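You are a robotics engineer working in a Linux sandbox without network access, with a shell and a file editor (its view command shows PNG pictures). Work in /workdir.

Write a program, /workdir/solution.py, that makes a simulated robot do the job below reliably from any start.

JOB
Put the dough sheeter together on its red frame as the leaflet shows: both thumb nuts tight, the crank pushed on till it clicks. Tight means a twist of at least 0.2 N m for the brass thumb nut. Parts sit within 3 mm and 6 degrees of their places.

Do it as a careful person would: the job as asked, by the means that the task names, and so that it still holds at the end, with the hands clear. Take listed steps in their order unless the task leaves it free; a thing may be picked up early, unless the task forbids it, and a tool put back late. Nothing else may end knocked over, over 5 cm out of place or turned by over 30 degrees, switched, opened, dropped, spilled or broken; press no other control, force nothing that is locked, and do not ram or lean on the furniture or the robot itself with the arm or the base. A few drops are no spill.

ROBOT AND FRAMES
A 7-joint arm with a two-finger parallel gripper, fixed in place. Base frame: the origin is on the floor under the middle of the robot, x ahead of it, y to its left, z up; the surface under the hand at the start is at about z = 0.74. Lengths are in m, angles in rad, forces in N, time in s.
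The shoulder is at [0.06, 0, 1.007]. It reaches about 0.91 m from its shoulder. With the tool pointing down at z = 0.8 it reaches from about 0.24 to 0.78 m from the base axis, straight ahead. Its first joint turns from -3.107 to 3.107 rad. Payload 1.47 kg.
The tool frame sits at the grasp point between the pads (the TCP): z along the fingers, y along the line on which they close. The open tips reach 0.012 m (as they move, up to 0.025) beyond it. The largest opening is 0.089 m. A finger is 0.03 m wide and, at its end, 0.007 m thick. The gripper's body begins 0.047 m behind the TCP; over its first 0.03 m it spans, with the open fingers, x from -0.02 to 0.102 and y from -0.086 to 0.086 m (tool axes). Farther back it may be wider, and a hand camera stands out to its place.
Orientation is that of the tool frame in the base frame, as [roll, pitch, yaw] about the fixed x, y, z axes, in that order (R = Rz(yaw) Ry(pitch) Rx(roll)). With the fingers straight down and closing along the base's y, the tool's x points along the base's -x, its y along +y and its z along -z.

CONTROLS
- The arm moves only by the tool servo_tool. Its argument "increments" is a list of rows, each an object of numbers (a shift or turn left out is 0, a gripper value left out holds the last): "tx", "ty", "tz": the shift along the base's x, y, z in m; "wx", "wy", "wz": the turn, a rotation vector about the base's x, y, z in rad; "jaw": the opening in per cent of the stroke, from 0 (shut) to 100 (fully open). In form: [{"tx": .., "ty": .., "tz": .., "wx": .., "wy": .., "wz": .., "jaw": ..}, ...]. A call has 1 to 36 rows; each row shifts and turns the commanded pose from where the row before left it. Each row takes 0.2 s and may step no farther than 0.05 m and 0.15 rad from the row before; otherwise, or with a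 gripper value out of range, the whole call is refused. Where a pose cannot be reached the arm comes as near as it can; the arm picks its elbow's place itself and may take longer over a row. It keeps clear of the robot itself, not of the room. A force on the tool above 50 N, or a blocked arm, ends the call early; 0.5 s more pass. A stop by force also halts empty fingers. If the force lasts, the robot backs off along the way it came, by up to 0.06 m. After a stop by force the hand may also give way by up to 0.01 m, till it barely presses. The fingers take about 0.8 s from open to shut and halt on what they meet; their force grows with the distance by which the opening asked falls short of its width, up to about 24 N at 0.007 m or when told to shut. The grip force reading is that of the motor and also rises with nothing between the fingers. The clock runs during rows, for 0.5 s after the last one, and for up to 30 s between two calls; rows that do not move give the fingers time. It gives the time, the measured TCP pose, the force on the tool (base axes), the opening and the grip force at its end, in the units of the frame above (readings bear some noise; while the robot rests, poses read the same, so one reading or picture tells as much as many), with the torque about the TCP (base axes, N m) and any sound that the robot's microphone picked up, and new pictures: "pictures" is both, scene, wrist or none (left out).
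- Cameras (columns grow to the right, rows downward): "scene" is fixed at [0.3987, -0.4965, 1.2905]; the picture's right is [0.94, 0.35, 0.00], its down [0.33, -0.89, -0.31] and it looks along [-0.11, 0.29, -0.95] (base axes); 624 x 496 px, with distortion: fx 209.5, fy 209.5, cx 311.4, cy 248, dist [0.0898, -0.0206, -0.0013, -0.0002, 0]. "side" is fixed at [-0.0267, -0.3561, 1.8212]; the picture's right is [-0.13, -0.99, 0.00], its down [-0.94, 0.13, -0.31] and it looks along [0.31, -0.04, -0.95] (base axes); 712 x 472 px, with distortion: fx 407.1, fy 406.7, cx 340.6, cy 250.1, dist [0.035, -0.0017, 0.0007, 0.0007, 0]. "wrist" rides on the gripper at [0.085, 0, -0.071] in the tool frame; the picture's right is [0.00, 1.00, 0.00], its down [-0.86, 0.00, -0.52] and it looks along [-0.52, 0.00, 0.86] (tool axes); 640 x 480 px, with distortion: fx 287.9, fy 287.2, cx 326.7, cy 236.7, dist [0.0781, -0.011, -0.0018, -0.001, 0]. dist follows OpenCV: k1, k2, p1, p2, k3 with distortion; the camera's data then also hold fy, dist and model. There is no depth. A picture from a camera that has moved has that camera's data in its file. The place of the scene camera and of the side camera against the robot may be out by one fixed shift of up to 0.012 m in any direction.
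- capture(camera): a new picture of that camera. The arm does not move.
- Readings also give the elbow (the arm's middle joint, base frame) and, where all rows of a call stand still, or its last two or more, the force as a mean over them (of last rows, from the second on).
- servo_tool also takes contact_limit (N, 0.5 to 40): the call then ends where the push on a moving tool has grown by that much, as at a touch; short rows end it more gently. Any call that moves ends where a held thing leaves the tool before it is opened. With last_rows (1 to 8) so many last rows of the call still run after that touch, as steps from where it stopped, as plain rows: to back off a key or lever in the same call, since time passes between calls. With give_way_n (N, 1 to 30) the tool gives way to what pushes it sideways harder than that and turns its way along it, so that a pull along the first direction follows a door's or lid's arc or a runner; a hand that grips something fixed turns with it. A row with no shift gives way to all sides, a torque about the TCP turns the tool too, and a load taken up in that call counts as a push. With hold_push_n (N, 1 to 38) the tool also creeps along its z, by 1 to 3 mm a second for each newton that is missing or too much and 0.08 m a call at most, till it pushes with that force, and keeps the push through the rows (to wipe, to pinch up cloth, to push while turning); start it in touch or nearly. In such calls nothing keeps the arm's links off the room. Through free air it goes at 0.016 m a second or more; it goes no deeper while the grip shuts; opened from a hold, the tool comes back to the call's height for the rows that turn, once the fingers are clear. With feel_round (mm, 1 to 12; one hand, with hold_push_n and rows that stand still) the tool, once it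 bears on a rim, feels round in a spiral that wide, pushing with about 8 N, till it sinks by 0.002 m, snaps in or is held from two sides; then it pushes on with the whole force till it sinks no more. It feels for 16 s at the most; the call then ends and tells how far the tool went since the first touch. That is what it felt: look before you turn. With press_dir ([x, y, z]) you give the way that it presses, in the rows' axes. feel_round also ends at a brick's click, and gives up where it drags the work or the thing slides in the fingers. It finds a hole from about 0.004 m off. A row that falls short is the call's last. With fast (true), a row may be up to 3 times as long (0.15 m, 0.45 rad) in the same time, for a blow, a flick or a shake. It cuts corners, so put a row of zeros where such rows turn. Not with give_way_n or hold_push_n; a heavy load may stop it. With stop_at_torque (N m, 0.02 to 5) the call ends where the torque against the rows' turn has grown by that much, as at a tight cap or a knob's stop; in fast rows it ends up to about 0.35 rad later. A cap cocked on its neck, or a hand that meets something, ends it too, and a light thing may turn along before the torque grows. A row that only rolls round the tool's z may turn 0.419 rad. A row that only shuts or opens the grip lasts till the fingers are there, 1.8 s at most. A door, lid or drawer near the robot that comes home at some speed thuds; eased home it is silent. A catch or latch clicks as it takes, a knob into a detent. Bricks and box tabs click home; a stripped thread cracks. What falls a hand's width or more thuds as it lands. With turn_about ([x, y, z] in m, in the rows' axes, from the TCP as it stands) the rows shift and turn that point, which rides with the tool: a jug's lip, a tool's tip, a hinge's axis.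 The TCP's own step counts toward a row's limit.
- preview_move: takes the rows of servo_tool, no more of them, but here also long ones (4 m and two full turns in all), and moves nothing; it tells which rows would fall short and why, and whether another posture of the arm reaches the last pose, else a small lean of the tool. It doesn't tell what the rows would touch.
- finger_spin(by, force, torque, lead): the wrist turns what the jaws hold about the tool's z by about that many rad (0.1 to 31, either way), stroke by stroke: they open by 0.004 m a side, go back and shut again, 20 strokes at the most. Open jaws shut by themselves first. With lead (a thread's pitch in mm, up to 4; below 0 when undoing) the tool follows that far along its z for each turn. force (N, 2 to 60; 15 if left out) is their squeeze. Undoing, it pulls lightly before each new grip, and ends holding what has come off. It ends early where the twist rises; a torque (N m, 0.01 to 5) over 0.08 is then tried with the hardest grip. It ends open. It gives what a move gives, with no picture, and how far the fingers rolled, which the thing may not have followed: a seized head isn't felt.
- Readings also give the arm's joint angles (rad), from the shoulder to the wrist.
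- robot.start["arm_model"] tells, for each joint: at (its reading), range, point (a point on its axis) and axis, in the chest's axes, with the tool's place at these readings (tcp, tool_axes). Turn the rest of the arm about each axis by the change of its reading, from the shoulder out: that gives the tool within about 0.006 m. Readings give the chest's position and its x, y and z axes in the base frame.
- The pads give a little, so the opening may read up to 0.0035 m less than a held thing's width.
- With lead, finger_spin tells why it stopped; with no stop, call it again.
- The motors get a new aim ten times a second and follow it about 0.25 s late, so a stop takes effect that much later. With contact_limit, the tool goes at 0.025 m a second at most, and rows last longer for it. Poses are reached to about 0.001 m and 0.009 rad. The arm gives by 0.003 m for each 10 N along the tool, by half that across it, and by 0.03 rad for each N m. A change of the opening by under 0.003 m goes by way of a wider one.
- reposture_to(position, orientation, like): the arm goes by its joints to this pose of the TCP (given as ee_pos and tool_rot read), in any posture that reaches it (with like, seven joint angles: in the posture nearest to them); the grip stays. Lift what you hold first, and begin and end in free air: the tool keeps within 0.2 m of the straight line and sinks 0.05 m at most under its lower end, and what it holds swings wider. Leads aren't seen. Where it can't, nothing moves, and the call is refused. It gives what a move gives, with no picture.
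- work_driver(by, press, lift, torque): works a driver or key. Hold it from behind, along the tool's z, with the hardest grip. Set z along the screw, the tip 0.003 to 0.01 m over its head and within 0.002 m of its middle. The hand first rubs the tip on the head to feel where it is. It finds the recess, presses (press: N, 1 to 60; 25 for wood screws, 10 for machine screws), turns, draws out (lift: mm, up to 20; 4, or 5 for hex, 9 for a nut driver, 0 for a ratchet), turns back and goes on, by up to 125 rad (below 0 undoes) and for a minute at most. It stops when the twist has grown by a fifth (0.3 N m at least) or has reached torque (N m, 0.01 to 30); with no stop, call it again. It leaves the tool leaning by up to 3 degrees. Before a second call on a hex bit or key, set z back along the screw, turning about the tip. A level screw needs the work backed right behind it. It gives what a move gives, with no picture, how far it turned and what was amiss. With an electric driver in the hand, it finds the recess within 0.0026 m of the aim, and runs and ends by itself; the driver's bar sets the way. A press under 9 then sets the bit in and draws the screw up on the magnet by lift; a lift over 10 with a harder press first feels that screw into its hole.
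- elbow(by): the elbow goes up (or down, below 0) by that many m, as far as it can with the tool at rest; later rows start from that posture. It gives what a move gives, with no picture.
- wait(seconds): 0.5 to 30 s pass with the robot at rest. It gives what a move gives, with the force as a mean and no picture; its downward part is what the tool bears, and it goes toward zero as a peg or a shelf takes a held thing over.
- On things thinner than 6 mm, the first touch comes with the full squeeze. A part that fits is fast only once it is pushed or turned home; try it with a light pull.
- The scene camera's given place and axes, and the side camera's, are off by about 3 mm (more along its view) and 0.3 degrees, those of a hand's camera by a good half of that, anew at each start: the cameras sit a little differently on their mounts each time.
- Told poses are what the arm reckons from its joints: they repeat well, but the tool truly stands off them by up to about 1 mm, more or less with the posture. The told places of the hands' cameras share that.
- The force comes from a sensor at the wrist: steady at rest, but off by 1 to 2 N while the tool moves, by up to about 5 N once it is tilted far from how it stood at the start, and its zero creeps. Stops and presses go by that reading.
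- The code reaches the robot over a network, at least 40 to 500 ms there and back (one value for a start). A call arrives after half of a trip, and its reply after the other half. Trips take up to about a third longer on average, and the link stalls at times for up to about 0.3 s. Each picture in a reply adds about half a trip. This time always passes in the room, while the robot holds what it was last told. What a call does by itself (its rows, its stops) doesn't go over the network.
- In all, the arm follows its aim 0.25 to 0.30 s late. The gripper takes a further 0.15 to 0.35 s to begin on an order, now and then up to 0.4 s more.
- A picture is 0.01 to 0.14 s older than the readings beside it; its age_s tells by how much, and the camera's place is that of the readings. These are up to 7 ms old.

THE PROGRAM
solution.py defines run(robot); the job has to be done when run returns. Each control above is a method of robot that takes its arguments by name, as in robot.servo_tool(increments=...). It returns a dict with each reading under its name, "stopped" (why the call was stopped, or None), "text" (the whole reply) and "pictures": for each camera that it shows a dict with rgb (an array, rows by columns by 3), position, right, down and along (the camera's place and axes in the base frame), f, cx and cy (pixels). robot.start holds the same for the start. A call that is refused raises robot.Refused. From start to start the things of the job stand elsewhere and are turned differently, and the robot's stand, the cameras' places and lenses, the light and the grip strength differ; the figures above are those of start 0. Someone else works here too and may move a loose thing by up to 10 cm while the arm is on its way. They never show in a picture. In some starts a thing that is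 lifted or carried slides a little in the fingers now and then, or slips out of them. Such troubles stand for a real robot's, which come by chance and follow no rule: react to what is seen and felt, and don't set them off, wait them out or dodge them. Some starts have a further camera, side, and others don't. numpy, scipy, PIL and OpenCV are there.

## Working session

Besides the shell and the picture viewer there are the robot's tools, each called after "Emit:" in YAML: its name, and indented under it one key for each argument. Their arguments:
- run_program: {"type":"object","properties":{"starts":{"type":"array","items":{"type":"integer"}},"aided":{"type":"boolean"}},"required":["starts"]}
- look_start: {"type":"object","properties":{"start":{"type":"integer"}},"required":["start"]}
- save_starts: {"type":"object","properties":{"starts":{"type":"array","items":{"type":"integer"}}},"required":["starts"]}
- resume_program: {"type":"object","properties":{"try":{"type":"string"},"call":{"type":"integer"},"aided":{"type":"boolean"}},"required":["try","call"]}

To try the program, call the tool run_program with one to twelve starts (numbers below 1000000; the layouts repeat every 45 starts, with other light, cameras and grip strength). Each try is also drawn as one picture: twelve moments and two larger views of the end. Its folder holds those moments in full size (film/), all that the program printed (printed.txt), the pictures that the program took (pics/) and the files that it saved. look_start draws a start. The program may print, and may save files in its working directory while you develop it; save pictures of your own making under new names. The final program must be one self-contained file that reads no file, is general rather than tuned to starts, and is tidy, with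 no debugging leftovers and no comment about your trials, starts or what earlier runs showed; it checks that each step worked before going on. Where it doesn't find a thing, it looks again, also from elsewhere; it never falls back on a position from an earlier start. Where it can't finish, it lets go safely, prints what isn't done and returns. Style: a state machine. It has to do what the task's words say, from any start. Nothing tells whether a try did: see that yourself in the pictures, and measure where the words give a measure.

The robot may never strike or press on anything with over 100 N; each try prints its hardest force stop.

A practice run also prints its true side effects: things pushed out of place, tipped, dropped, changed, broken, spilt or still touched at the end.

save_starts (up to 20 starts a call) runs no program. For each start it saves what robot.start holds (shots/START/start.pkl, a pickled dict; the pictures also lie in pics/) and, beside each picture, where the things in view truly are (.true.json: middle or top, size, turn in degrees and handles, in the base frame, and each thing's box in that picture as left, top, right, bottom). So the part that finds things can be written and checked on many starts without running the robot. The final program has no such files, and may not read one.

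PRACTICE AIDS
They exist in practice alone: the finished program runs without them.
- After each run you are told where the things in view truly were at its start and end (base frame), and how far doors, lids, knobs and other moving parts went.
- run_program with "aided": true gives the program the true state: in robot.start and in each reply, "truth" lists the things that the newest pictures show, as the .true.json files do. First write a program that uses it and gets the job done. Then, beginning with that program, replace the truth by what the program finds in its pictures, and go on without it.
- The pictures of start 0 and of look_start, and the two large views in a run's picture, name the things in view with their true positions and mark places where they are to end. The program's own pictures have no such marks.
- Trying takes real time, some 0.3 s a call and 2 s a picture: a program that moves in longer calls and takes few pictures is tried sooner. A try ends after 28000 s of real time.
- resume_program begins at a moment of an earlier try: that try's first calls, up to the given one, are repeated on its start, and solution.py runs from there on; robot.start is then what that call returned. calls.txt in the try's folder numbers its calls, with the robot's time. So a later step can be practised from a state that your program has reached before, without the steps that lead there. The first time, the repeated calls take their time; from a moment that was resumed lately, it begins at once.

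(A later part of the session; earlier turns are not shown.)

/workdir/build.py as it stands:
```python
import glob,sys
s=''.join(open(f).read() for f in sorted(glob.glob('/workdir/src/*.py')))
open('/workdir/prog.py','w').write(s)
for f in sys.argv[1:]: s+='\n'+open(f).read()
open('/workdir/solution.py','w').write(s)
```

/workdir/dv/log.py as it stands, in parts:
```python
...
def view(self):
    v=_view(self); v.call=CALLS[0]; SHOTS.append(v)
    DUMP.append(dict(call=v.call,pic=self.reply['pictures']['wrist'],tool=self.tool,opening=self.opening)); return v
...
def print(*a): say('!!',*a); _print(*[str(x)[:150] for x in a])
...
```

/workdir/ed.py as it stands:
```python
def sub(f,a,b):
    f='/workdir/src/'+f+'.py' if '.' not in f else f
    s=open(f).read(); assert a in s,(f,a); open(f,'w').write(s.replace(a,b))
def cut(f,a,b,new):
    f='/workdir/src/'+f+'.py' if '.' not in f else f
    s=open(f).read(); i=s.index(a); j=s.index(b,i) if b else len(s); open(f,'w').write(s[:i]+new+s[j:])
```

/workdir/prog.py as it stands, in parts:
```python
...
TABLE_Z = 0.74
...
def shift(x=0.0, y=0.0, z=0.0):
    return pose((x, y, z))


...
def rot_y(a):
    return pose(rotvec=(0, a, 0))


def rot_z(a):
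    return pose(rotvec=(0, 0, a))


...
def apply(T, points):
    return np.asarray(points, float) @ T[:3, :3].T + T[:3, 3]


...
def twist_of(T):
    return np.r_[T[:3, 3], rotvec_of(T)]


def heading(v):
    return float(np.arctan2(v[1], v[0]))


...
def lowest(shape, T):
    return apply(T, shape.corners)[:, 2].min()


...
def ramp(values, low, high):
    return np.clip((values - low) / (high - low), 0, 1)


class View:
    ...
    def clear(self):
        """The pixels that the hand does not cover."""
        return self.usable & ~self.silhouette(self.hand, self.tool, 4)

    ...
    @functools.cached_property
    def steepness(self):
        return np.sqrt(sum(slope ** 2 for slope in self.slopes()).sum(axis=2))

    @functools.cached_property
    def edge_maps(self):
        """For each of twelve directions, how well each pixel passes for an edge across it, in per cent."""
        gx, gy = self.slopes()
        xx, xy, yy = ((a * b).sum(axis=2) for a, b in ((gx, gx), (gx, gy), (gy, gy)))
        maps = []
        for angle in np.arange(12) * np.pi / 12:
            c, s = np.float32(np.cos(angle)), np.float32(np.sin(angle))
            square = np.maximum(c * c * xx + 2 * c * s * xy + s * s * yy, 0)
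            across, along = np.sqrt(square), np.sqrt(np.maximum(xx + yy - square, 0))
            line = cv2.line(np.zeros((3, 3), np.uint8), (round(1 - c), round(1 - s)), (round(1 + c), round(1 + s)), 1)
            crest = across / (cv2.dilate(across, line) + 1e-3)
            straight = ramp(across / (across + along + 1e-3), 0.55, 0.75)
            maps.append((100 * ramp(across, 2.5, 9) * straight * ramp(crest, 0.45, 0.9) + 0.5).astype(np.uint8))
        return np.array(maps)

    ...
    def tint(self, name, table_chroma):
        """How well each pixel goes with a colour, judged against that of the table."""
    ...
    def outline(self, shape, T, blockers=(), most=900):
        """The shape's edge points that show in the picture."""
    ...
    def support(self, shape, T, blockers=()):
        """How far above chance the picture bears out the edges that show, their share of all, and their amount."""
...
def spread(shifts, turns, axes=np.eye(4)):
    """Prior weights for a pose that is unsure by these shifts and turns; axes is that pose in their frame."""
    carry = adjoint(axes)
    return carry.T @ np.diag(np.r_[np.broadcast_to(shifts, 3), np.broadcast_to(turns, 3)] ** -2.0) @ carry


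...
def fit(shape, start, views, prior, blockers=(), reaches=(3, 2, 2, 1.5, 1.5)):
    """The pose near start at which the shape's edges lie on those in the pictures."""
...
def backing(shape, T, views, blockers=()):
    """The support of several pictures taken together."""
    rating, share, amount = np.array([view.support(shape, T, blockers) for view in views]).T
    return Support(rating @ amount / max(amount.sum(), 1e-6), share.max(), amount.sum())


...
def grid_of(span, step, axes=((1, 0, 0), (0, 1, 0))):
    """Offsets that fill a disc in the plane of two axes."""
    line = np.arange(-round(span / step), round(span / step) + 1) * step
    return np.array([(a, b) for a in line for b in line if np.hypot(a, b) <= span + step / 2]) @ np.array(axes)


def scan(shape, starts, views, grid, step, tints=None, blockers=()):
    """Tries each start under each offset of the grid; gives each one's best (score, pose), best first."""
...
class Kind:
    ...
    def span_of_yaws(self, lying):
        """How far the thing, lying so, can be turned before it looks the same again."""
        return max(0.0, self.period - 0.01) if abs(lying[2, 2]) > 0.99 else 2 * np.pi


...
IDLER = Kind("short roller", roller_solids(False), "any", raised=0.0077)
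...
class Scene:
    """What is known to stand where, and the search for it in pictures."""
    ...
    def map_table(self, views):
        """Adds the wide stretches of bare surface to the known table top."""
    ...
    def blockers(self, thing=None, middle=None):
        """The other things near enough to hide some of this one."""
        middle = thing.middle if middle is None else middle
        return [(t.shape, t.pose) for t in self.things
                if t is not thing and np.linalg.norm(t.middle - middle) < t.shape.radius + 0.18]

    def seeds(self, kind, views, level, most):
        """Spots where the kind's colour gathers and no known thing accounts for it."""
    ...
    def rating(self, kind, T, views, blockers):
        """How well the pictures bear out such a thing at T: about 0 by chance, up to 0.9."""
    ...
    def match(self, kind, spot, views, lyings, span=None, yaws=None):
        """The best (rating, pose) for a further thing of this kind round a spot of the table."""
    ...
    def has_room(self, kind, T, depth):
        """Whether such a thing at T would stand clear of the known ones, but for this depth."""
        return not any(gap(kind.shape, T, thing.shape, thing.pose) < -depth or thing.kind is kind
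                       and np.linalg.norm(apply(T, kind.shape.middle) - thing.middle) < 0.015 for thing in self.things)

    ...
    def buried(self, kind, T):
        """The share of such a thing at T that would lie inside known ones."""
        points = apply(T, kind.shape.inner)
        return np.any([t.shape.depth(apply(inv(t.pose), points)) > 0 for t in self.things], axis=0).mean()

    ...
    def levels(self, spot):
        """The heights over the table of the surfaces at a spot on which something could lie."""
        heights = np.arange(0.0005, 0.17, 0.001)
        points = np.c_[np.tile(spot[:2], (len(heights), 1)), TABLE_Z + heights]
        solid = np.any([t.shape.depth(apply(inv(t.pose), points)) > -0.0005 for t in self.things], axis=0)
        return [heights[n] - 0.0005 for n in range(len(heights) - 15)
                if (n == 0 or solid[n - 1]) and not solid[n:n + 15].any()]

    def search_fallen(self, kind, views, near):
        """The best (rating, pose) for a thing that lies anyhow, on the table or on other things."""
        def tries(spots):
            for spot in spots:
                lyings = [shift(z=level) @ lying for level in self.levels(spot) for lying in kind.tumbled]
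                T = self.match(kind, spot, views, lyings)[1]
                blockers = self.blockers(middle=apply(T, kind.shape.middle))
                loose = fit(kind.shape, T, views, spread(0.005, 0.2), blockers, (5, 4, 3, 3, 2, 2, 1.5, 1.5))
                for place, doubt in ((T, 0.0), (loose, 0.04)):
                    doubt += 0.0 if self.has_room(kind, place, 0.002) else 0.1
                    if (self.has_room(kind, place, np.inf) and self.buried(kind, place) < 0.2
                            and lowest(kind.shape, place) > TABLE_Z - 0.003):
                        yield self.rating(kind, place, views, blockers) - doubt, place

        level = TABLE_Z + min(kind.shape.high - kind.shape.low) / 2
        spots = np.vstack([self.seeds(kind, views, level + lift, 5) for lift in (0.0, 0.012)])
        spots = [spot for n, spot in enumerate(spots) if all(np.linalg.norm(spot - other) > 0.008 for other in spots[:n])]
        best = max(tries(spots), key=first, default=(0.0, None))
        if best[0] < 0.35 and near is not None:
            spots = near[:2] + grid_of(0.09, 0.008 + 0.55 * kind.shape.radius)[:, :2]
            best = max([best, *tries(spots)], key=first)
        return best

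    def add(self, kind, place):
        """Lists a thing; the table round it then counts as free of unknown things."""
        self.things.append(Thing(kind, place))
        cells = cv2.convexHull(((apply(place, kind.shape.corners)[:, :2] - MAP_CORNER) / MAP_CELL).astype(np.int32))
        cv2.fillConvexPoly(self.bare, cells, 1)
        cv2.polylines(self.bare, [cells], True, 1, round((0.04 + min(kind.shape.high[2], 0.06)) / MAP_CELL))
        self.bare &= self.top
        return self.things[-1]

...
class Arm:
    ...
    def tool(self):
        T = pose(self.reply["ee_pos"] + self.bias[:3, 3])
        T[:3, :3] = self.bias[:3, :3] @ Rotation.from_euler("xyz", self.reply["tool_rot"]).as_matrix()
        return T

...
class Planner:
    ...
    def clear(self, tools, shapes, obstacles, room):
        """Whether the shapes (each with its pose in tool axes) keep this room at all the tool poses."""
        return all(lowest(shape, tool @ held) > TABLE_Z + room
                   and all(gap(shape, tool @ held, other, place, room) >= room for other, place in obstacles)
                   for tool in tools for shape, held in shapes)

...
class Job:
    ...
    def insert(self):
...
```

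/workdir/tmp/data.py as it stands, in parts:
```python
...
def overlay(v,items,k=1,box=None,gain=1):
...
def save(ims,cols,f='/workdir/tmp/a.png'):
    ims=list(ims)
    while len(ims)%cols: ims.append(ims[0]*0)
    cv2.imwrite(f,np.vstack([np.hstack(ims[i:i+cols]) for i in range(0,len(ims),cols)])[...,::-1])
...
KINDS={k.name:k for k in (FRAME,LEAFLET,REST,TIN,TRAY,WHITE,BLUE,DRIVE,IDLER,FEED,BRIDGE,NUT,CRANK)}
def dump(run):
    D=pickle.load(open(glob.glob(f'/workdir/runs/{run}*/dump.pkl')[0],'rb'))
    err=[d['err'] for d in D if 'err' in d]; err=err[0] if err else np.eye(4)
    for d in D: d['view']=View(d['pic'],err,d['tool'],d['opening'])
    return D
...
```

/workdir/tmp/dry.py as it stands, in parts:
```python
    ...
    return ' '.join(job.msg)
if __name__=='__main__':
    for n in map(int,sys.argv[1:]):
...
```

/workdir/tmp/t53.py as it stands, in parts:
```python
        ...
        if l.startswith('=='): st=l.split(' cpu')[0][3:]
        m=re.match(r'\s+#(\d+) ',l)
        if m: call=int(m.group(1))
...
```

```bash
cd /workdir/tmp; cat > fall.py <<'EOF'
# replay of the searches for fallen parts
from data import *
import re,time,os
def episodes(run):
    L=open(glob.glob(f'/workdir/runs/{run}*/log.txt')[0]).read().split('\n')
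    eps=[]; cur=None
    for l in L:
        if l.startswith('=='):
            cur=None
            if l.startswith('== find '): cur=dict(kind=KINDS[l[8:].split(' cpu')[0]],calls=[],old=None); eps.append(cur)
        elif cur is not None:
            m=re.match(r'\s+#(\d+) ',l)
            if m: cur['calls'].append(int(m.group(1)))
            if l.strip().startswith('fallen'): cur['old']=re.sub(r'\s+',' ',l.strip())
    return [e for e in eps if e['old'] and e['calls']]
def setup(D,e):
    idx=[i for i,d in enumerate(D) if d['call'] in e['calls']]
    views=[D[i]['view'] for i in idx]; last=D[idx[-1]]
    sc=Scene([d['view'] for d in D[:11]])
    for n,p,s,me in last['things']:
        if not me: sc.add(KINDS[n],p).seat=s
    sc.map_table(views)
    near=np.r_[views[0].tool[:2,3],0.76] if len(views)<=3 else None
    return sc,views,near
if __name__=='__main__':
    for run in sys.argv[1:]:
        run,*only=run.split(':'); D=dump(run)
        for e in episodes(run):
            if only and str(e['calls'][0]) not in only: continue
            sc,views,near=setup(D,e)
            if near is None and not only: continue
            t=time.time(); r,T=sc.search_fallen(e['kind'],views,near)
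            s=[v.support(e['kind'].shape,T,sc.blockers(middle=apply(T,e['kind'].shape.middle))) for v in views] if T is not None else []
            print(run,e['calls'][0],e['kind'].name,e['old'],'-> %.2f'%r,T is not None and twist_of(T),'share',np.array([x.share for x in s]),'edge',np.array([x.rating for x in s]),'%.0fs'%(time.time()-t),flush=True)
            for v in views: v.tints.clear(); v.widened={}; [v.__dict__.pop(k,None) for k in('edge_maps','chroma','steepness','dark')]
EOF
export OMP_NUM_THREADS=1; (timeout 560 python3 fall.py 038_start45 038_start48 038_start62 036_start15 036_start16 036_start17 036_start18 > f1.txt 2>&1 &) ; timeout 560 python3 fall.py 038_start51 038_start53 038_start46 034_start10 034_start11 034_start2 034_start4 034_start5 > f2.txt 2>&1; sleep 5; cat f1.txt f2.txt | cut -c1-230
```

```text
038_start45 86 long drive roller fallen 0.5 [ 0.68 -0.13 0.76 -0. -0. -2.62] -> 0.50 [ 0.68 -0.13  0.76 -0.   -0.   -2.62] share [0.98 1.   1.  ] edge [0.54 0.48 0.49] 12s
038_start45 128 blue block fallen 0.61 [ 0.38 -0.28 0.74 -0. -0. 0.84] -> 0.61 [ 0.38 -0.28  0.74 -0.   -0.    0.84] share [1. 1. 1.] edge [0.5  0.53 0.52] 5s
038_start45 155 short roller fallen 0.25 [ 0.62 -0.21 0.75 -0. 0. 1.3 ] -> 0.25 [ 0.62 -0.21  0.75 -0.    0.    1.3 ] share [0.39 0.98 0.88] edge [0.4  0.35 0.34] 25s
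038_start45 236 feed table fallen 0.35 [ 0.53 -0.18 0.74 -0.04 -0.01 2.38] -> 0.45 [ 0.53 -0.18  0.74  0.    0.    2.39] share [1.  1.  0.9] edge [0.47 0.44 0.46] 125s
038_start45 288 feed table fallen 0.43 [ 0.42 -0.26 0.77 0.19 -2.13 -2.13] -> 0.43 [ 0.42 -0.26  0.77  0.19 -2.13 -2.13] share [1.   1.   0.98] edge [0.31 0.37 0.44] 26s
038_start45 346 top bridge fallen 0.6 [ 0.25 -0.64 0.74 0. 0. 1.23] -> 0.60 [ 0.25 -0.64  0.74  0.    0.    1.23] share [1.   0.91 1.  ] edge [0.58 0.64 0.64] 11s
038_start45 374 thumb nut fallen 0.61 [ 0.22 -0.45 0.76 -3.14 0.02 -0. ] -> 0.61 [ 0.22 -0.45  0.76 -3.14  0.02 -0.  ] share [1. 1. 1.] edge [0.41 0.48 0.59] 3s
038_start45 405 thumb nut fallen 0.72 [ 0.2 -0.4 0.74 0. -0. 0.02] -> 0.72 [ 0.2  -0.4   0.74  0.   -0.    0.02] share [1. 1. 1.] edge [0.59 0.6  0.64] 2s
038_start45 431 crank fallen 0.55 [ 0.31 -0.52 0.79 1.52 0.97 -1.52] -> 0.55 [ 0.31 -0.52  0.79  1.52  0.97 -1.52] share [1. 1. 1.] edge [0.38 0.48 0.42] 22s
038_start48 106 long drive roller fallen 0.4 [ 0.61 0.07 0.77 0.12 -0.15 -2.55] -> 0.40 [ 0.61  0.07  0.77  0.12 -0.15 -2.55] share [0.99 0.87 0.84] edge [0.26 0.46 0.5 ] 13s
038_start48 148 blue block fallen 0.56 [ 0.42 -0.03 0.74 0. 0. 0.9 ] -> 0.56 [ 0.42 -0.03  0.74  0.    0.    0.9 ] share [1. 1. 1.] edge [0.51 0.45 0.5 ] 5s
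038_start48 178 short roller fallen 0.31 [ 0.64 0.27 0.76 0. -0. 1.79] -> 0.31 [ 0.64  0.27  0.76  0.   -0.    1.79] share [0.98 1.   1.  ] edge [0.47 0.34 0.35] 24s
038_start48 205 short roller fallen 0.4 [ 0.92 0.11 0.76 -0. 0. 2.78] -> 0.35 [0.64 0.27 0.76 0.05 0.02 1.79] share [1. 1. 1.] edge [0.39 0.3  0.38] 21s
038_start48 209 short roller fallen 0.41 [ 0.77 -0.02 0.75 -0. 0. 1.58] -> 0.41 [ 0.77 -0.02  0.75 -0.    0.    1.58] share [0.34 0.32 0.23] edge [0.37 0.39 0.44] 7s
038_start48 213 short roller fallen 0.4 [ 0.77 0.07 0.76 0. -0. 1.61] -> 0.40 [ 0.77  0.07  0.76  0.   -0.    1.61] share [0.35 0.34 0.27] edge [0.29 0.3  0.47] 6s
038_start48 217 short roller fallen 0.42 [ 0.77 -0.02 0.75 -0. 0. 1.58] -> 0.42 [ 0.77 -0.02  0.75 -0.    0.    1.58] share [0.33 0.34 0.27] edge [0.38 0.4  0.42] 9s
038_start48 221 short roller fallen 0.32 [ 0.77 -0.04 0.75 0. -0. 1.51] -> 0.37 [ 0.77  0.07  0.75  0.   -0.    1.58] share [0.35 0.36 0.29] edge [0.21 0.32 0.37] 22s
038_start48 248 short roller fallen 0.39 [ 0.94 0.1 0.76 -0. 0. 2.79] -> 0.30 [ 0.64  0.27  0.76  0.   -0.    1.79] share [1. 1. 1.] edge [0.39 0.31 0.43] 21s
038_start48 254 short roller fallen 0.4 [ 0.77 -0.02 0.75 -0. 0. 1.59] -> 0.40 [ 0.77 -0.02  0.75 -0.    0.    1.59] share [0.24 0.32 0.33] edge [0.45 0.36 0.35] 6s
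038_start48 258 short roller fallen 0.39 [ 0.77 0.08 0.76 0. -0. 1.61] -> 0.41 [ 0.77  0.07  0.76 -0.    0.    1.61] share [0.28 0.35 0.35] edge [0.48 0.34 0.28] 22s
038_start48 262 short roller fallen 0.39 [ 0.77 -0.02 0.75 -0. 0. 1.58] -> 0.39 [ 0.77 -0.02  0.75 -0.    0.    1.58] share [0.26 0.33 0.34] edge [0.46 0.31 0.34] 7s
038_start48 266 short roller fallen 0.38 [ 0.77 0.07 0.76 -0. -0. 1.61] -> 0.38 [ 0.77  0.07  0.76 -0.   -0.    1.61] share [0.27 0.36 0.35] edge [0.46 0.29 0.24] 7s
038_start51 40 crumb tray fallen 0.72 [ 0.57 0.04 0.75 0. -0. 0.01] -> 0.72 [ 0.57  0.04  0.75  0.   -0.    0.01] share [1. 1. 1.] edge [0.6  0.61 0.61] 6s
038_start51 84 white block fallen 0.64 [ 0.37 0.03 0.74 -0. -0. 1.82] -> 0.64 [ 0.37  0.03  0.74 -0.   -0.    1.82] share [1. 1. 1.] edge [0.48 0.51 0.53] 18s
038_start51 115 long drive roller fallen 0.5 [ 0.51 0.27 0.75 -0. 0. -2.53] -> 0.50 [ 0.51  0.27  0.75 -0.    0.   -2.53] share [0.88 0.97 0.  ] edge [0.51 0.54 0.  ] 12s
038_start51 158 blue block fallen 0.62 [ 0.55 -0.08 0.74 0. -0. 0.56] -> 0.62 [ 0.55 -0.08  0.74  0.   -0.    0.56] share [1. 1. 1.] edge [0.52 0.52 0.53] 4s
038_start51 185 short roller fallen 0.36 [0.63 0.34 0.76 0.13 0.11 1.69] -> 0.36 [0.63 0.34 0.76 0.13 0.11 1.69] share [0.91 1.   1.  ] edge [0.49 0.45 0.42] 9s
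038_start51 212 short roller fallen 0.47 [ 0.63 0.34 0.76 0. -0. 1.69] -> 0.43 [0.63 0.34 0.76 0.06 0.04 1.69] share [1. 1. 1.] edge [0.4  0.38 0.44] 20s
038_start51 226 short roller fallen 0.42 [ 0.63 0.31 0.76 -0. 0. 1.85] -> 0.39 [ 0.63  0.31  0.76 -0.17 -0.23  1.84] share [1. 1. 1.] edge [0.41 0.43 0.48] 21s
038_start51 239 short roller fallen 0.4 [ 0.67 0.35 0.76 -0. 0. 1.66] -> 0.41 [ 0.67  0.35  0.76 -0.    0.    1.66] share [1.   0.76 1.  ] edge [0.48 0.47 0.46] 7s
038_start51 243 short roller fallen 0.4 [ 0.67 0.35 0.75 -0. -0. 1.66] -> 0.40 [ 0.67  0.35  0.75 -0.   -0.    1.66] share [1.   0.75 0.88] edge [0.47 0.51 0.42] 6s
038_start51 247 short roller fallen 0.43 [ 0.67 0.35 0.76 -0. 0. 1.66] -> 0.42 [ 0.67  0.35  0.76 -0.    0.    1.66] share [1.   0.74 1.  ] edge [0.47 0.53 0.47] 6s
038_start51 251 short roller fallen 0.41 [ 0.67 0.35 0.76 -0. 0. 1.66] -> 0.41 [ 0.67  0.35  0.76 -0.    0.    1.66] share [1.   0.75 1.  ] edge [0.44 0.52 0.46] 5s
038_start51 255 short roller fallen 0.41 [ 0.67 0.35 0.75 -0. 0. 1.66] -> 0.41 [ 0.67  0.35  0.75 -0.    0.    1.66] share [0.89 0.75 1.  ] edge [0.44 0.53 0.45] 5s
038_start53 153 short roller fallen 0.31 [ 0.6 0.16 0.77 0. -0. 1.57] -> 0.31 [ 0.6   0.16  0.77  0.   -0.    1.57] share [0.27 0.42 0.22] edge [0.41 0.34 0.6 ] 22s
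038_start53 180 short roller fallen 0.34 [ 0.96 -0.04 0.75 -0. 0. 2.62] -> 0.34 [ 0.96 -0.04  0.75 -0.    0.    2.62] share [0.   0.   0.25] edge [0.   0.   0.61] 21s
038_start53 184 short roller fallen 0.22 [ 0.39 0.38 0.75 -0. 0. 1.54] -> 0.22 [ 0.39  0.38  0.75 -0.    0.    1.54] share [0.   0.3  0.21] edge [ 0.    0.38 -0.  ] 20s
038_start53 213 short roller fallen 0.34 [ 0.63 -0.56 0.75 0. 0. 3.14] -> 0.34 [ 0.63 -0.56  0.75  0.    0.    3.14] share [0.   0.   0.22] edge [0.   0.   0.64] 18s
038_start53 223 short roller fallen 0.39 [ 0.28 -0.08 0.76 -0. 0. 1.56] -> 0.39 [ 0.28 -0.08  0.76 -0.    0.    1.56] share [0.  0.8 0. ] edge [0.   0.34 0.  ] 1s
038_start53 231 short roller fallen 0.3 [ 0.41 -0.56 0.76 0. -0. 0.01] -> 0.30 [ 0.41 -0.56  0.76  0.   -0.    0.01] share [0.   0.   0.49] edge [0.   0.   0.34] 14s
038_start53 262 short roller fallen 0.23 [ 0.77 0.08 0.76 0. -0. 1.82] -> 0.23 [ 0.77  0.08  0.76  0.   -0.    1.82] share [0.2 0.  0. ] edge [0.37 0.   0.  ] 19s
038_start53 289 short roller fallen 0.21 [ 0.78 0.03 0.76 -0. 0. 1.72] -> 0.21 [ 0.78  0.03  0.76 -0.    0.    1.72] share [0.   0.   0.21] edge [0.   0.   0.55] 22s
038_start46 102 blue block fallen 0.54 [ 0.35 -0.17 0.74 -0. 0. 1.18] -> 0.54 [ 0.35 -0.17  0.74 -0.    0.    1.18] share [1. 1. 0.] edge [0.51 0.42 0.  ] 6s
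038_start46 129 blue block fallen 0.64 [ 0.64 -0.23 0.75 -0.14 1.57 0.14] -> 0.64 [ 0.64 -0.23  0.75 -0.14  1.57  0.14] share [1. 1. 1.] edge [0.56 0.51 0.49] 4s
038_start46 197 white block fallen 0.61 [ 0.56 -0.28 0.76 3.14 -0.07 0. ] -> 0.61 [ 0.56 -0.28  0.76  3.14 -0.07  0.  ] share [1.   1.   0.89] edge [0.48 0.49 0.56] 13s
038_start46 274 top bridge fallen 0.37 [ 0.77 -0.17 0.74 -0. -0. 1.6 ] -> 0.37 [ 0.77 -0.17  0.74 -0.   -0.    1.6 ] share [0.42 0.   0.31] edge [0.59 0.   0.6 ] 15s
038_start46 278 top bridge fallen 0.16 [ 0.77 -0.14 0.74 0. -0. 1.58] -> 0.20 [ 0.77 -0.16  0.74 -0.   -0.    1.63] share [0.37 0.25 0.38] edge [0.41 0.31 0.24] 51s
038_start46 305 top bridge fallen 0.16 [ 0.77 -0.15 0.74 0. -0. 1.57] -> 0.20 [ 0.77 -0.16  0.74  0.   -0.    1.63] share [0.39 0.25 0.37] edge [0.25 0.32 0.43] 50s
038_start46 336 top bridge fallen 0.23 [ 0.77 -0.17 0.74 0. -0. 1.57] -> 0.24 [ 0.77 -0.16  0.74  0.   -0.    1.63] share [0.38 0.25 0.37] edge [0.32 0.37 0.47] 54s
034_start10 256 thumb nut fallen 0.54 [ 0.54 0.06 0.76 3.14 -0.03 0. ] -> 0.54 [0.54 0.06 0.76 3.14 0.   0.  ] share [1. 1. 1.] edge [0.51 0.49 0.53] 3s
034_start10 260 thumb nut fallen 0.58 [0.54 0.06 0.76 3.14 0.01 0. ] -> 0.58 [0.54 0.06 0.76 3.14 0.01 0.  ] share [1. 1. 1.] edge [0.51 0.48 0.5 ] 3s
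034_start10 264 thumb nut fallen 0.57 [ 0.54 0.06 0.76 -3.14 -0. -0. ] -> 0.58 [ 0.54  0.06  0.76 -3.14 -0.02 -0.  ] share [1. 1. 1.] edge [0.49 0.46 0.49] 3s
034_start10 268 thumb nut fallen 0.58 [ 0.54 0.06 0.76 -3.14 -0.02 -0. ] -> 0.59 [ 0.54  0.06  0.76 -3.14 -0.01 -0.  ] share [1. 1. 1.] edge [0.49 0.5  0.53] 3s
034_start10 272 thumb nut fallen 0.57 [ 0.54 0.06 0.76 -3.14 -0.03 -0. ] -> 0.58 [ 0.54  0.06  0.76 -3.14 -0.04 -0.  ] share [1. 1. 1.] edge [0.5  0.48 0.48] 3s
034_start11 77 crumb tray fallen 0.66 [ 0.59 0.03 0.75 -0. -0. 3.07] -> 0.66 [ 0.59  0.03  0.75 -0.   -0.    3.07] share [0.99 1.   1.  ] edge [0.56 0.54 0.54] 6s
034_start11 213 white block fallen 0.64 [ 0.57 -0.2 0.76 2.8 1.42 0. ] -> 0.64 [ 0.57 -0.2   0.76  2.8   1.42  0.  ] share [1. 1. 1.] edge [0.48 0.44 0.6 ] 12s
034_start11 309 thumb nut fallen 0.46 [ 0.55 -0.16 0.74 -0. -0. -0. ] -> 0.55 [ 0.54 -0.16  0.76 -3.14 -0.03 -0.  ] share [0.25 1.   1.  ] edge [0.54 0.48 0.47] 3s
034_start11 320 thumb nut fallen 0.61 [ 0.54 -0.16 0.76 -3.14 -0.02 -0. ] -> 0.62 [ 0.54 -0.16  0.76 -3.14 -0.02 -0.  ] share [1. 1. 1.] edge [0.5  0.52 0.5 ] 2s
034_start4 89 long drive roller fallen 0.24 [ 0.28 -0.12 0.76 -0. 0. 1.35] -> 0.35 [ 0.59  0.28  0.76 -0.03 -0.02  1.77] share [0.46 1.   1.  ] edge [0.45 0.41 0.37] 13s
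```

```bash
cd /workdir; cat > /tmp/e2.py <<'EOF'
import sys; sys.path.insert(0,'/workdir')
from ed import *
cut('e_scene','    def search_fallen(','    def add(','''    def judged(self, kind, T, views):
        """The rating for a fallen thing at T, less where little of it would show or it would have no room."""
        if not self.has_room(kind, T, np.inf) or self.buried(kind, T) > 0.2 or lowest(kind.shape, T) < TABLE_Z - 0.003:
            return -1.0
        blockers = self.blockers(middle=apply(T, kind.shape.middle))
        shown = sum(sorted(view.outline(kind.shape, T, blockers).share for view in views)[-2:])
        doubt = 0.3 * ramp(-shown, -1.3, -0.7) + (0.0 if self.has_room(kind, T, 0.002) else 0.1)
        return self.rating(kind, T, views, blockers) - doubt

    def lying_flat(self, kind, views, spots):
        """Likely poses for a thing that lies level at one of the spots."""
        return [self.match(kind, spot, views, [shift(z=level) @ lying for level in self.levels(spot)
                                               for lying in kind.tumbled])[1] for spot in spots]

    def lying_anyhow(self, kind, views, near):
        """Likely poses round a spot for a long thing, which may lean on others or lie high on them."""
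        shape, step = kind.shape, 0.006
        rests = [(0, height) for height in np.arange(0, 0.14, 0.012)] + list(itertools.product((12, 24, 36, 50), (0, 0.012)))
        yaws = np.linspace(0, 2 * np.pi, round(3.7 * shape.radius / step), endpoint=False)
        lyings = [shift(z=height) @ kind.lying(rot_y(np.radians(slope)) @ lying)
                  for slope, height in rests for lying in kind.tumbled]
        starts = [shift(*near[:2]) @ rot_z(yaw) @ lying for lying in lyings for yaw in yaws if yaw <= kind.span_of_yaws(lying)]
        found = scan(shape, starts, views, grid_of(0.11, step), step, [view.tint(kind.tint, self.chroma) for view in views])
        free = itertools.islice((T for _, T in found if self.buried(kind, T) < 0.3), 20)
        return [fit(shape, T, views, spread(0.008, 0.15), self.blockers(middle=near), (9, 7, 5, 4)) for T in free]

    def search_fallen(self, kind, views, near):
        """The best (rating, pose) for a thing that lies anyhow, on the table or on other things."""
        def best_of(places):
            results = [(-1.0, None)]
            for T in places:
                loose = fit(kind.shape, T, views, spread(0.005, 0.2), self.blockers(middle=apply(T, kind.shape.middle)),
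                            (5, 4, 3, 3, 2, 2, 1.5, 1.5))
                results += [(self.judged(kind, T, views), T), (self.judged(kind, loose, views) - 0.04, loose)]
            return max(results, key=first)

        level = TABLE_Z + min(kind.shape.high - kind.shape.low) / 2
        spots = np.vstack([self.seeds(kind, views, level + lift, 5) for lift in (0.0, 0.012)])
        spots = [spot for n, spot in enumerate(spots) if all(np.linalg.norm(spot - other) > 0.008 for other in spots[:n])]
        best = best_of(self.lying_flat(kind, views, spots))
        if best[0] >= 0.38 or near is None or not views:
            return best
        if kind.shape.radius > 0.055:
            return max(best, best_of(self.lying_anyhow(kind, views, near)), key=first)
        spots = near[:2] + grid_of(0.09, 0.008 + 0.55 * kind.shape.radius)[:, :2]
        return max(best, best_of(self.lying_flat(kind, views, spots)), key=first)

''')
EOF
python3 /tmp/e2.py; python3 build.py dv/log.py; cd tmp; export OMP_NUM_THREADS=1; python3 -c "
from data import *
for k in KINDS.values(): print(k.name, round(k.shape.radius,3))"; (timeout 560 python3 fall.py 038_start48:178:205:209:106 038_start45:155:236:288 034_start4:89 > f1.txt 2>&1 &) ; timeout 560 python3 fall.py 038_start53:153:184:223 038_start46:274:278 038_start51:185:226 > f2.txt 2>&1; sleep 20; cat f1.txt f2.txt | cut -c1-230
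```

```text
frame 0.157
leaflet 0.257
roller rest 0.089
tin 0.105
crumb tray 0.059
white block 0.022
blue block 0.025
long drive roller 0.105
short roller 0.094
feed table 0.081
top bridge 0.1
thumb nut 0.015
crank 0.044
038_start48 106 long drive roller fallen 0.4 [ 0.61 0.07 0.77 0.12 -0.15 -2.55] -> 0.40 [ 0.61  0.07  0.77  0.12 -0.15 -2.55] share [0.99 0.87 0.84] edge [0.26 0.46 0.5 ] 13s
038_start48 178 short roller fallen 0.31 [ 0.64 0.27 0.76 0. -0. 1.79] -> 0.42 [0.64 0.27 0.76 0.05 0.02 1.8 ] share [0.97 1.   1.  ] edge [0.48 0.36 0.36] 48s
038_start48 205 short roller fallen 0.4 [ 0.92 0.11 0.76 -0. 0. 2.78] -> 0.36 [ 0.64  0.27  0.76 -0.05  0.09 -1.35] share [1. 1. 1.] edge [0.39 0.29 0.39] 50s
038_start48 209 short roller fallen 0.41 [ 0.77 -0.02 0.75 -0. 0. 1.58] -> 0.21 [ 0.58  0.02  0.86 -0.14 -0.05  0.33] share [0.8  0.99 0.67] edge [-0.04 -0.02  0.33] 42s
038_start45 155 short roller fallen 0.25 [ 0.62 -0.21 0.75 -0. 0. 1.3 ] -> 0.25 [ 0.62 -0.21  0.75 -0.    0.    1.3 ] share [0.39 0.98 0.88] edge [0.4  0.35 0.34] 50s
038_start45 236 feed table fallen 0.35 [ 0.53 -0.18 0.74 -0.04 -0.01 2.38] -> 0.45 [ 0.53 -0.18  0.74  0.    0.    2.39] share [1.  1.  0.9] edge [0.47 0.43 0.46] 176s
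038_start45 288 feed table fallen 0.43 [ 0.42 -0.26 0.77 0.19 -2.13 -2.13] -> 0.43 [ 0.42 -0.26  0.77  0.19 -2.13 -2.13] share [1.   1.   0.98] edge [0.31 0.37 0.44] 25s
034_start4 89 long drive roller fallen 0.24 [ 0.28 -0.12 0.76 -0. 0. 1.35] -> 0.41 [ 0.59  0.28  0.76 -0.16  0.13 -1.37] share [0.57 1.   1.  ] edge [0.43 0.48 0.39] 64s
038_start53 153 short roller fallen 0.31 [ 0.6 0.16 0.77 0. -0. 1.57] -> 0.24 [0.76 0.17 0.76 0.09 0.1  1.5 ] share [0.86 0.13 0.47] edge [ 0.17 -0.07  0.36] 42s
038_start53 184 short roller fallen 0.22 [ 0.39 0.38 0.75 -0. 0. 1.54] -> 0.17 [ 0.68 -0.2   0.76  0.   -0.    0.27] share [0.91 0.98 0.07] edge [ 0.04  0.05 -0.3 ] 47s
038_start53 223 short roller fallen 0.39 [ 0.28 -0.08 0.76 -0. 0. 1.56] -> 0.14 [ 0.28 -0.08  0.76 -0.    0.    1.56] share [0.  0.8 0. ] edge [0.   0.34 0.  ] 38s
038_start46 274 top bridge fallen 0.37 [ 0.77 -0.17 0.74 -0. -0. 1.6 ] -> 0.62 [ 0.62 -0.18  0.8  -1.88  1.9   0.57] share [0.94 1.   0.86] edge [0.64 0.64 0.6 ] 131s
038_start46 278 top bridge fallen 0.16 [ 0.77 -0.14 0.74 0. -0. 1.58] -> 0.55 [ 0.62 -0.18  0.8  -1.88  1.9   0.57] share [1.   1.   0.87] edge [0.64 0.6  0.66] 120s
038_start51 185 short roller fallen 0.36 [0.63 0.34 0.76 0.13 0.11 1.69] -> 0.41 [0.63 0.34 0.76 0.01 0.01 1.69] share [0.91 1.   1.  ] edge [0.5  0.47 0.41] 43s
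038_start51 226 short roller fallen 0.42 [ 0.63 0.31 0.76 -0. 0. 1.85] -> 0.43 [ 0.63  0.31  0.76 -0.11 -0.14  1.85] share [1. 1. 1.] edge [0.41 0.45 0.46] 37s
```

```bash
cd /workdir/tmp; export OMP_NUM_THREADS=1; cat > t70.py <<'EOF'
from fall import *
run='038_start53'; D=dump(run); e=[e for e in episodes(run) if e['calls'][0]==153][0]
sc,views,near=setup(D,e); print(near); k=IDLER
fr=sc.things[0].pose
T=shift(0.597,0.236,0.859)@rot_z(heading(fr[:3,0]))
bl=sc.blockers(middle=T[:3,3])
T=fit(k.shape,T,views,spread(0.008,0.15),bl,(9,7,5,4,3,2,2,1.5)); print(twist_of(T),[v.support(k.shape,T,bl) for v in views],sc.judged(k,T,views),sc.buried(k,T))
save([overlay(v,[(k.shape,T,bl)]) for v in views],3)
tints=[view.tint(k.tint, sc.chroma) for view in views]
for h in (0.096,0.108):
    st=[shift(*near[:2],h)@rot_z(y)@k.tumbled[0] for y in np.linspace(0,2*np.pi,58,endpoint=False)[:29]]
    f=scan(k.shape,st,views,grid_of(0.11,0.006),0.006,tints); print([(round(s,2),T[:3,3],round(heading(T[:3,0]),2)) for s,T in f[:3]])
    f=scan(k.shape,st,views,grid_of(0.11,0.006),0.006); print([(round(s,2),T[:3,3],round(heading(T[:3,0]),2)) for s,T in f[:3]])
for h in (0,0.024,0.06):
    st=[shift(*near[:2],h)@rot_z(y)@k.tumbled[0] for y in np.linspace(0,2*np.pi,58,endpoint=False)[:29]]
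    f=scan(k.shape,st,views,grid_of(0.11,0.006),0.006,tints); print([(round(s,2),T[:3,3],round(heading(T[:3,0]),2)) for s,T in f[:3]])
EOF
python3 t70.py
```

```text
[0.59 0.21 0.76]
[ 0.6   0.24  0.86  0.03  0.07 -1.58] [Support(rating=0.45857310375587446, share=np.float64(1.0), amount=np.float64(206.28529290643363)), Support(rating=0.5301675359319556, share=np.float64(0.9885931558935361), amount=np.float64(215.2935012115585)), Support(rating=0.4950693106939347, share=np.float64(1.0), amount=np.float64(190.5887784073411))] 0.42497692552380845 0.0
[(np.float64(0.56), array([0.59, 0.16, 0.85]), 1.73), (np.float64(0.55), array([0.57, 0.1 , 0.85]), 1.41), (np.float64(0.53), array([0.59, 0.16, 0.85]), 1.84)]
[(np.float64(0.53), array([0.6 , 0.24, 0.85]), 1.52), (np.float64(0.5), array([0.6 , 0.24, 0.85]), 1.62), (np.float64(0.46), array([0.6 , 0.24, 0.85]), 1.41)]
[(np.float64(0.56), array([0.6 , 0.24, 0.86]), 1.52), (np.float64(0.53), array([0.6 , 0.16, 0.86]), 1.3), (np.float64(0.52), array([0.6 , 0.16, 0.86]), 1.41)]
[(np.float64(0.59), array([0.6 , 0.24, 0.86]), 1.52), (np.float64(0.52), array([0.6 , 0.24, 0.86]), 1.62), (np.float64(0.47), array([0.59, 0.24, 0.86]), 1.41)]
[(np.float64(0.59), array([0.6 , 0.15, 0.75]), 1.62), (np.float64(0.59), array([0.6 , 0.15, 0.76]), 1.52), (np.float64(0.55), array([0.6 , 0.15, 0.75]), 1.73)]
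[(np.float64(0.6), array([0.6 , 0.16, 0.78]), 1.62), (np.float64(0.56), array([0.59, 0.16, 0.78]), 1.52), (np.float64(0.54), array([0.6 , 0.16, 0.78]), 1.73)]
[(np.float64(0.56), array([0.6 , 0.16, 0.81]), 1.62), (np.float64(0.54), array([0.58, 0.15, 0.81]), 1.3), (np.float64(0.54), array([0.6 , 0.15, 0.81]), 1.52)]
```

View /workdir/tmp/a.png

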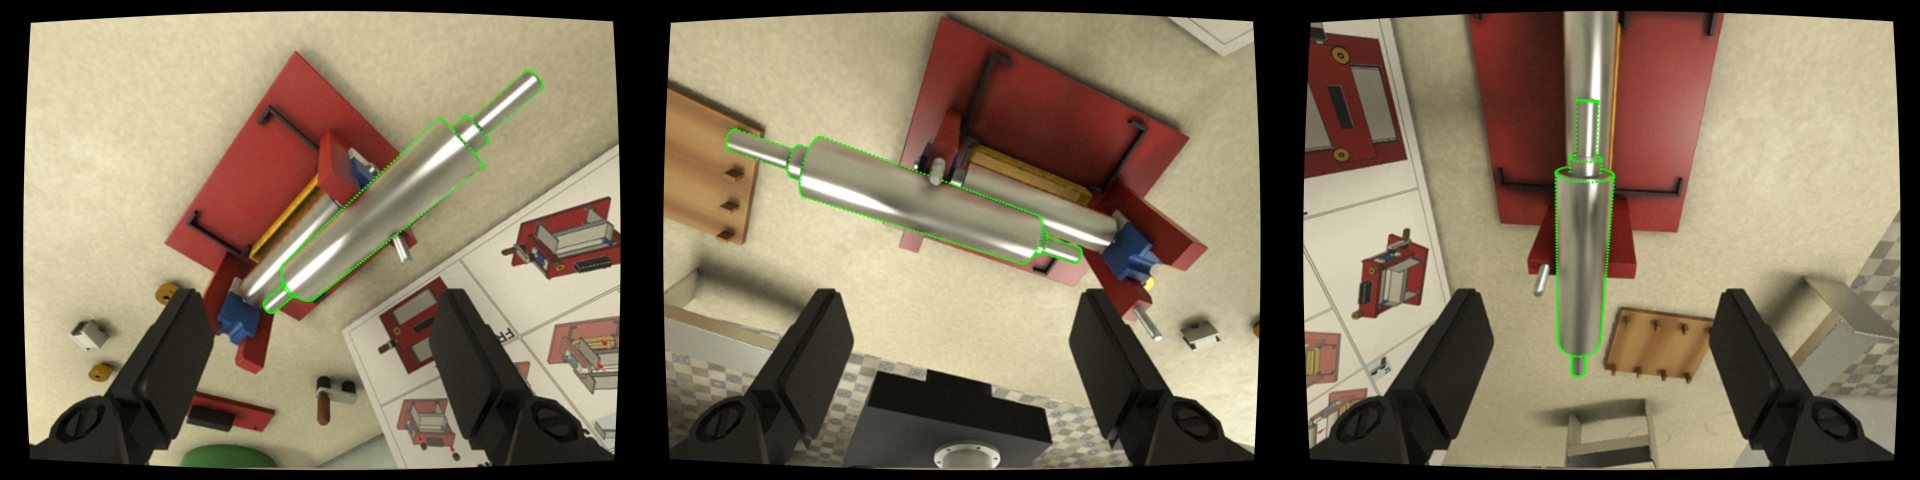

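```bash
cd /workdir; cat > /tmp/e3.py <<'EOF'
import sys; sys.path.insert(0,'/workdir')
from ed import *
sub('e_scene','''        found = scan(shape, starts, views, grid_of(0.11, step), step, [view.tint(kind.tint, self.chroma) for view in views])
''','''        found = scan(shape, starts, views, grid_of(0.11, step), step)
''')
sub('e_scene','''        return self.rating(kind, T, views, blockers) - doubt

    def lying_flat''','''        return min(self.rating(kind, T, views, blockers), backing(kind.shape, T, views, blockers).rating + 0.12) - doubt

    def lying_flat''')
EOF
python3 /tmp/e3.py; python3 build.py dv/log.py; cd tmp; export OMP_NUM_THREADS=1; (timeout 560 python3 fall.py 038_start48:178:205:209 038_start45:155:288 034_start4:89 034_start11 > f1.txt 2>&1 &) ; timeout 560 python3 fall.py 038_start53:153:184:223 038_start46:274 038_start51:185 038_start62 > f2.txt 2>&1; sleep 2; cat f1.txt f2.txt | cut -c1-230
```

```text
038_start48 178 short roller fallen 0.31 [ 0.64 0.27 0.76 0. -0. 1.79] -> 0.42 [0.64 0.27 0.76 0.05 0.02 1.8 ] share [0.97 1.   1.  ] edge [0.48 0.36 0.36] 36s
038_start48 205 short roller fallen 0.4 [ 0.92 0.11 0.76 -0. 0. 2.78] -> 0.39 [ 0.64  0.27  0.76  0.11 -0.05 -1.35] share [1. 1. 1.] edge [0.39 0.3  0.4 ] 36s
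038_start48 209 short roller fallen 0.41 [ 0.77 -0.02 0.75 -0. 0. 1.58] -> 0.18 [0.59 0.01 0.83 0.4  0.08 0.34] share [0.81 0.71 0.57] edge [ 0.27 -0.19  0.49] 41s
038_start45 155 short roller fallen 0.25 [ 0.62 -0.21 0.75 -0. 0. 1.3 ] -> 0.25 [ 0.62 -0.21  0.75 -0.    0.    1.3 ] share [0.39 0.98 0.88] edge [0.4  0.35 0.34] 37s
038_start45 288 feed table fallen 0.43 [ 0.42 -0.26 0.77 0.19 -2.13 -2.13] -> 0.43 [ 0.42 -0.26  0.77  0.19 -2.13 -2.13] share [1.   1.   0.98] edge [0.31 0.37 0.44] 26s
034_start4 89 long drive roller fallen 0.24 [ 0.28 -0.12 0.76 -0. 0. 1.35] -> 0.41 [ 0.59  0.28  0.76 -0.16  0.13 -1.37] share [0.57 1.   1.  ] edge [0.43 0.48 0.39] 60s
034_start11 77 crumb tray fallen 0.66 [ 0.59 0.03 0.75 -0. -0. 3.07] -> 0.66 [ 0.59  0.03  0.75 -0.   -0.    3.07] share [0.99 1.   1.  ] edge [0.56 0.54 0.54] 7s
034_start11 213 white block fallen 0.64 [ 0.57 -0.2 0.76 2.8 1.42 0. ] -> 0.62 [ 0.57 -0.2   0.76  2.8   1.42  0.  ] share [1. 1. 1.] edge [0.48 0.44 0.6 ] 10s
034_start11 309 thumb nut fallen 0.46 [ 0.55 -0.16 0.74 -0. -0. -0. ] -> 0.55 [ 0.54 -0.16  0.76 -3.14 -0.03 -0.  ] share [0.25 1.   1.  ] edge [0.54 0.48 0.47] 2s
034_start11 320 thumb nut fallen 0.61 [ 0.54 -0.16 0.76 -3.14 -0.02 -0. ] -> 0.62 [ 0.54 -0.16  0.76 -3.14 -0.02 -0.  ] share [1. 1. 1.] edge [0.5  0.52 0.5 ] 2s
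038_start53 153 short roller fallen 0.31 [ 0.6 0.16 0.77 0. -0. 1.57] -> 0.38 [0.6  0.24 0.86 0.35 0.26 1.54] share [1.   0.99 1.  ] edge [0.45 0.51 0.46] 37s
038_start53 184 short roller fallen 0.22 [ 0.39 0.38 0.75 -0. 0. 1.54] -> 0.15 [ 0.68 -0.2   0.76  0.   -0.    0.27] share [0.91 0.98 0.07] edge [ 0.04  0.05 -0.3 ] 42s
038_start53 223 short roller fallen 0.39 [ 0.28 -0.08 0.76 -0. 0. 1.56] -> 0.14 [ 0.28 -0.08  0.76 -0.    0.    1.56] share [0.  0.8 0. ] edge [0.   0.34 0.  ] 32s
038_start46 274 top bridge fallen 0.37 [ 0.77 -0.17 0.74 -0. -0. 1.6 ] -> 0.62 [ 0.62 -0.18  0.8  -1.88  1.9   0.57] share [0.94 1.   0.86] edge [0.64 0.64 0.6 ] 103s
038_start51 185 short roller fallen 0.36 [0.63 0.34 0.76 0.13 0.11 1.69] -> 0.38 [0.63 0.34 0.76 0.32 0.35 1.66] share [0.91 1.   1.  ] edge [0.51 0.49 0.44] 40s
038_start62 55 white block fallen 0.49 [ 0.25 -0.54 0.75 -0.08 1.57 0.08] -> 0.49 [ 0.25 -0.54  0.75 -0.08  1.57  0.08] share [1. 1. 1.] edge [0.4  0.51 0.51] 188s
038_start62 199 white block fallen 0.58 [ 0.27 -0.39 0.76 2.44 1.97 -0. ] -> 0.58 [ 0.27 -0.39  0.76  2.44  1.97 -0.  ] share [1. 1. 1.] edge [0.45 0.51 0.57] 10s
038_start62 226 white block fallen 0.54 [ 0.34 -0.4 0.76 -2.19 -2.25 -0. ] -> 0.54 [ 0.34 -0.4   0.76 -2.19 -2.25 -0.  ] share [1. 1. 1.] edge [0.4  0.42 0.56] 14s
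038_start62 270 feed table fallen 0.51 [ 0.52 -0.18 0.74 -0. 0. 2.95] -> 0.51 [ 0.52 -0.18  0.74 -0.    0.    2.95] share [1. 1. 1.] edge [0.44 0.59 0.42] 28s
038_start62 302 top bridge fallen 0.54 [ 0.22 -0.49 0.74 -0. -0. 1.18] -> 0.54 [ 0.22 -0.49  0.74 -0.   -0.    1.18] share [0.95 1.   1.  ] edge [0.65 0.52 0.62] 14s
038_start62 356 crank fallen 0.47 [ 0.44 -0.08 0.75 1.56 0.22 0.22] -> 0.45 [ 0.44 -0.08  0.75  1.56  0.22  0.22] share [1. 1. 1.] edge [0.43 0.21 0.34] 28s
```

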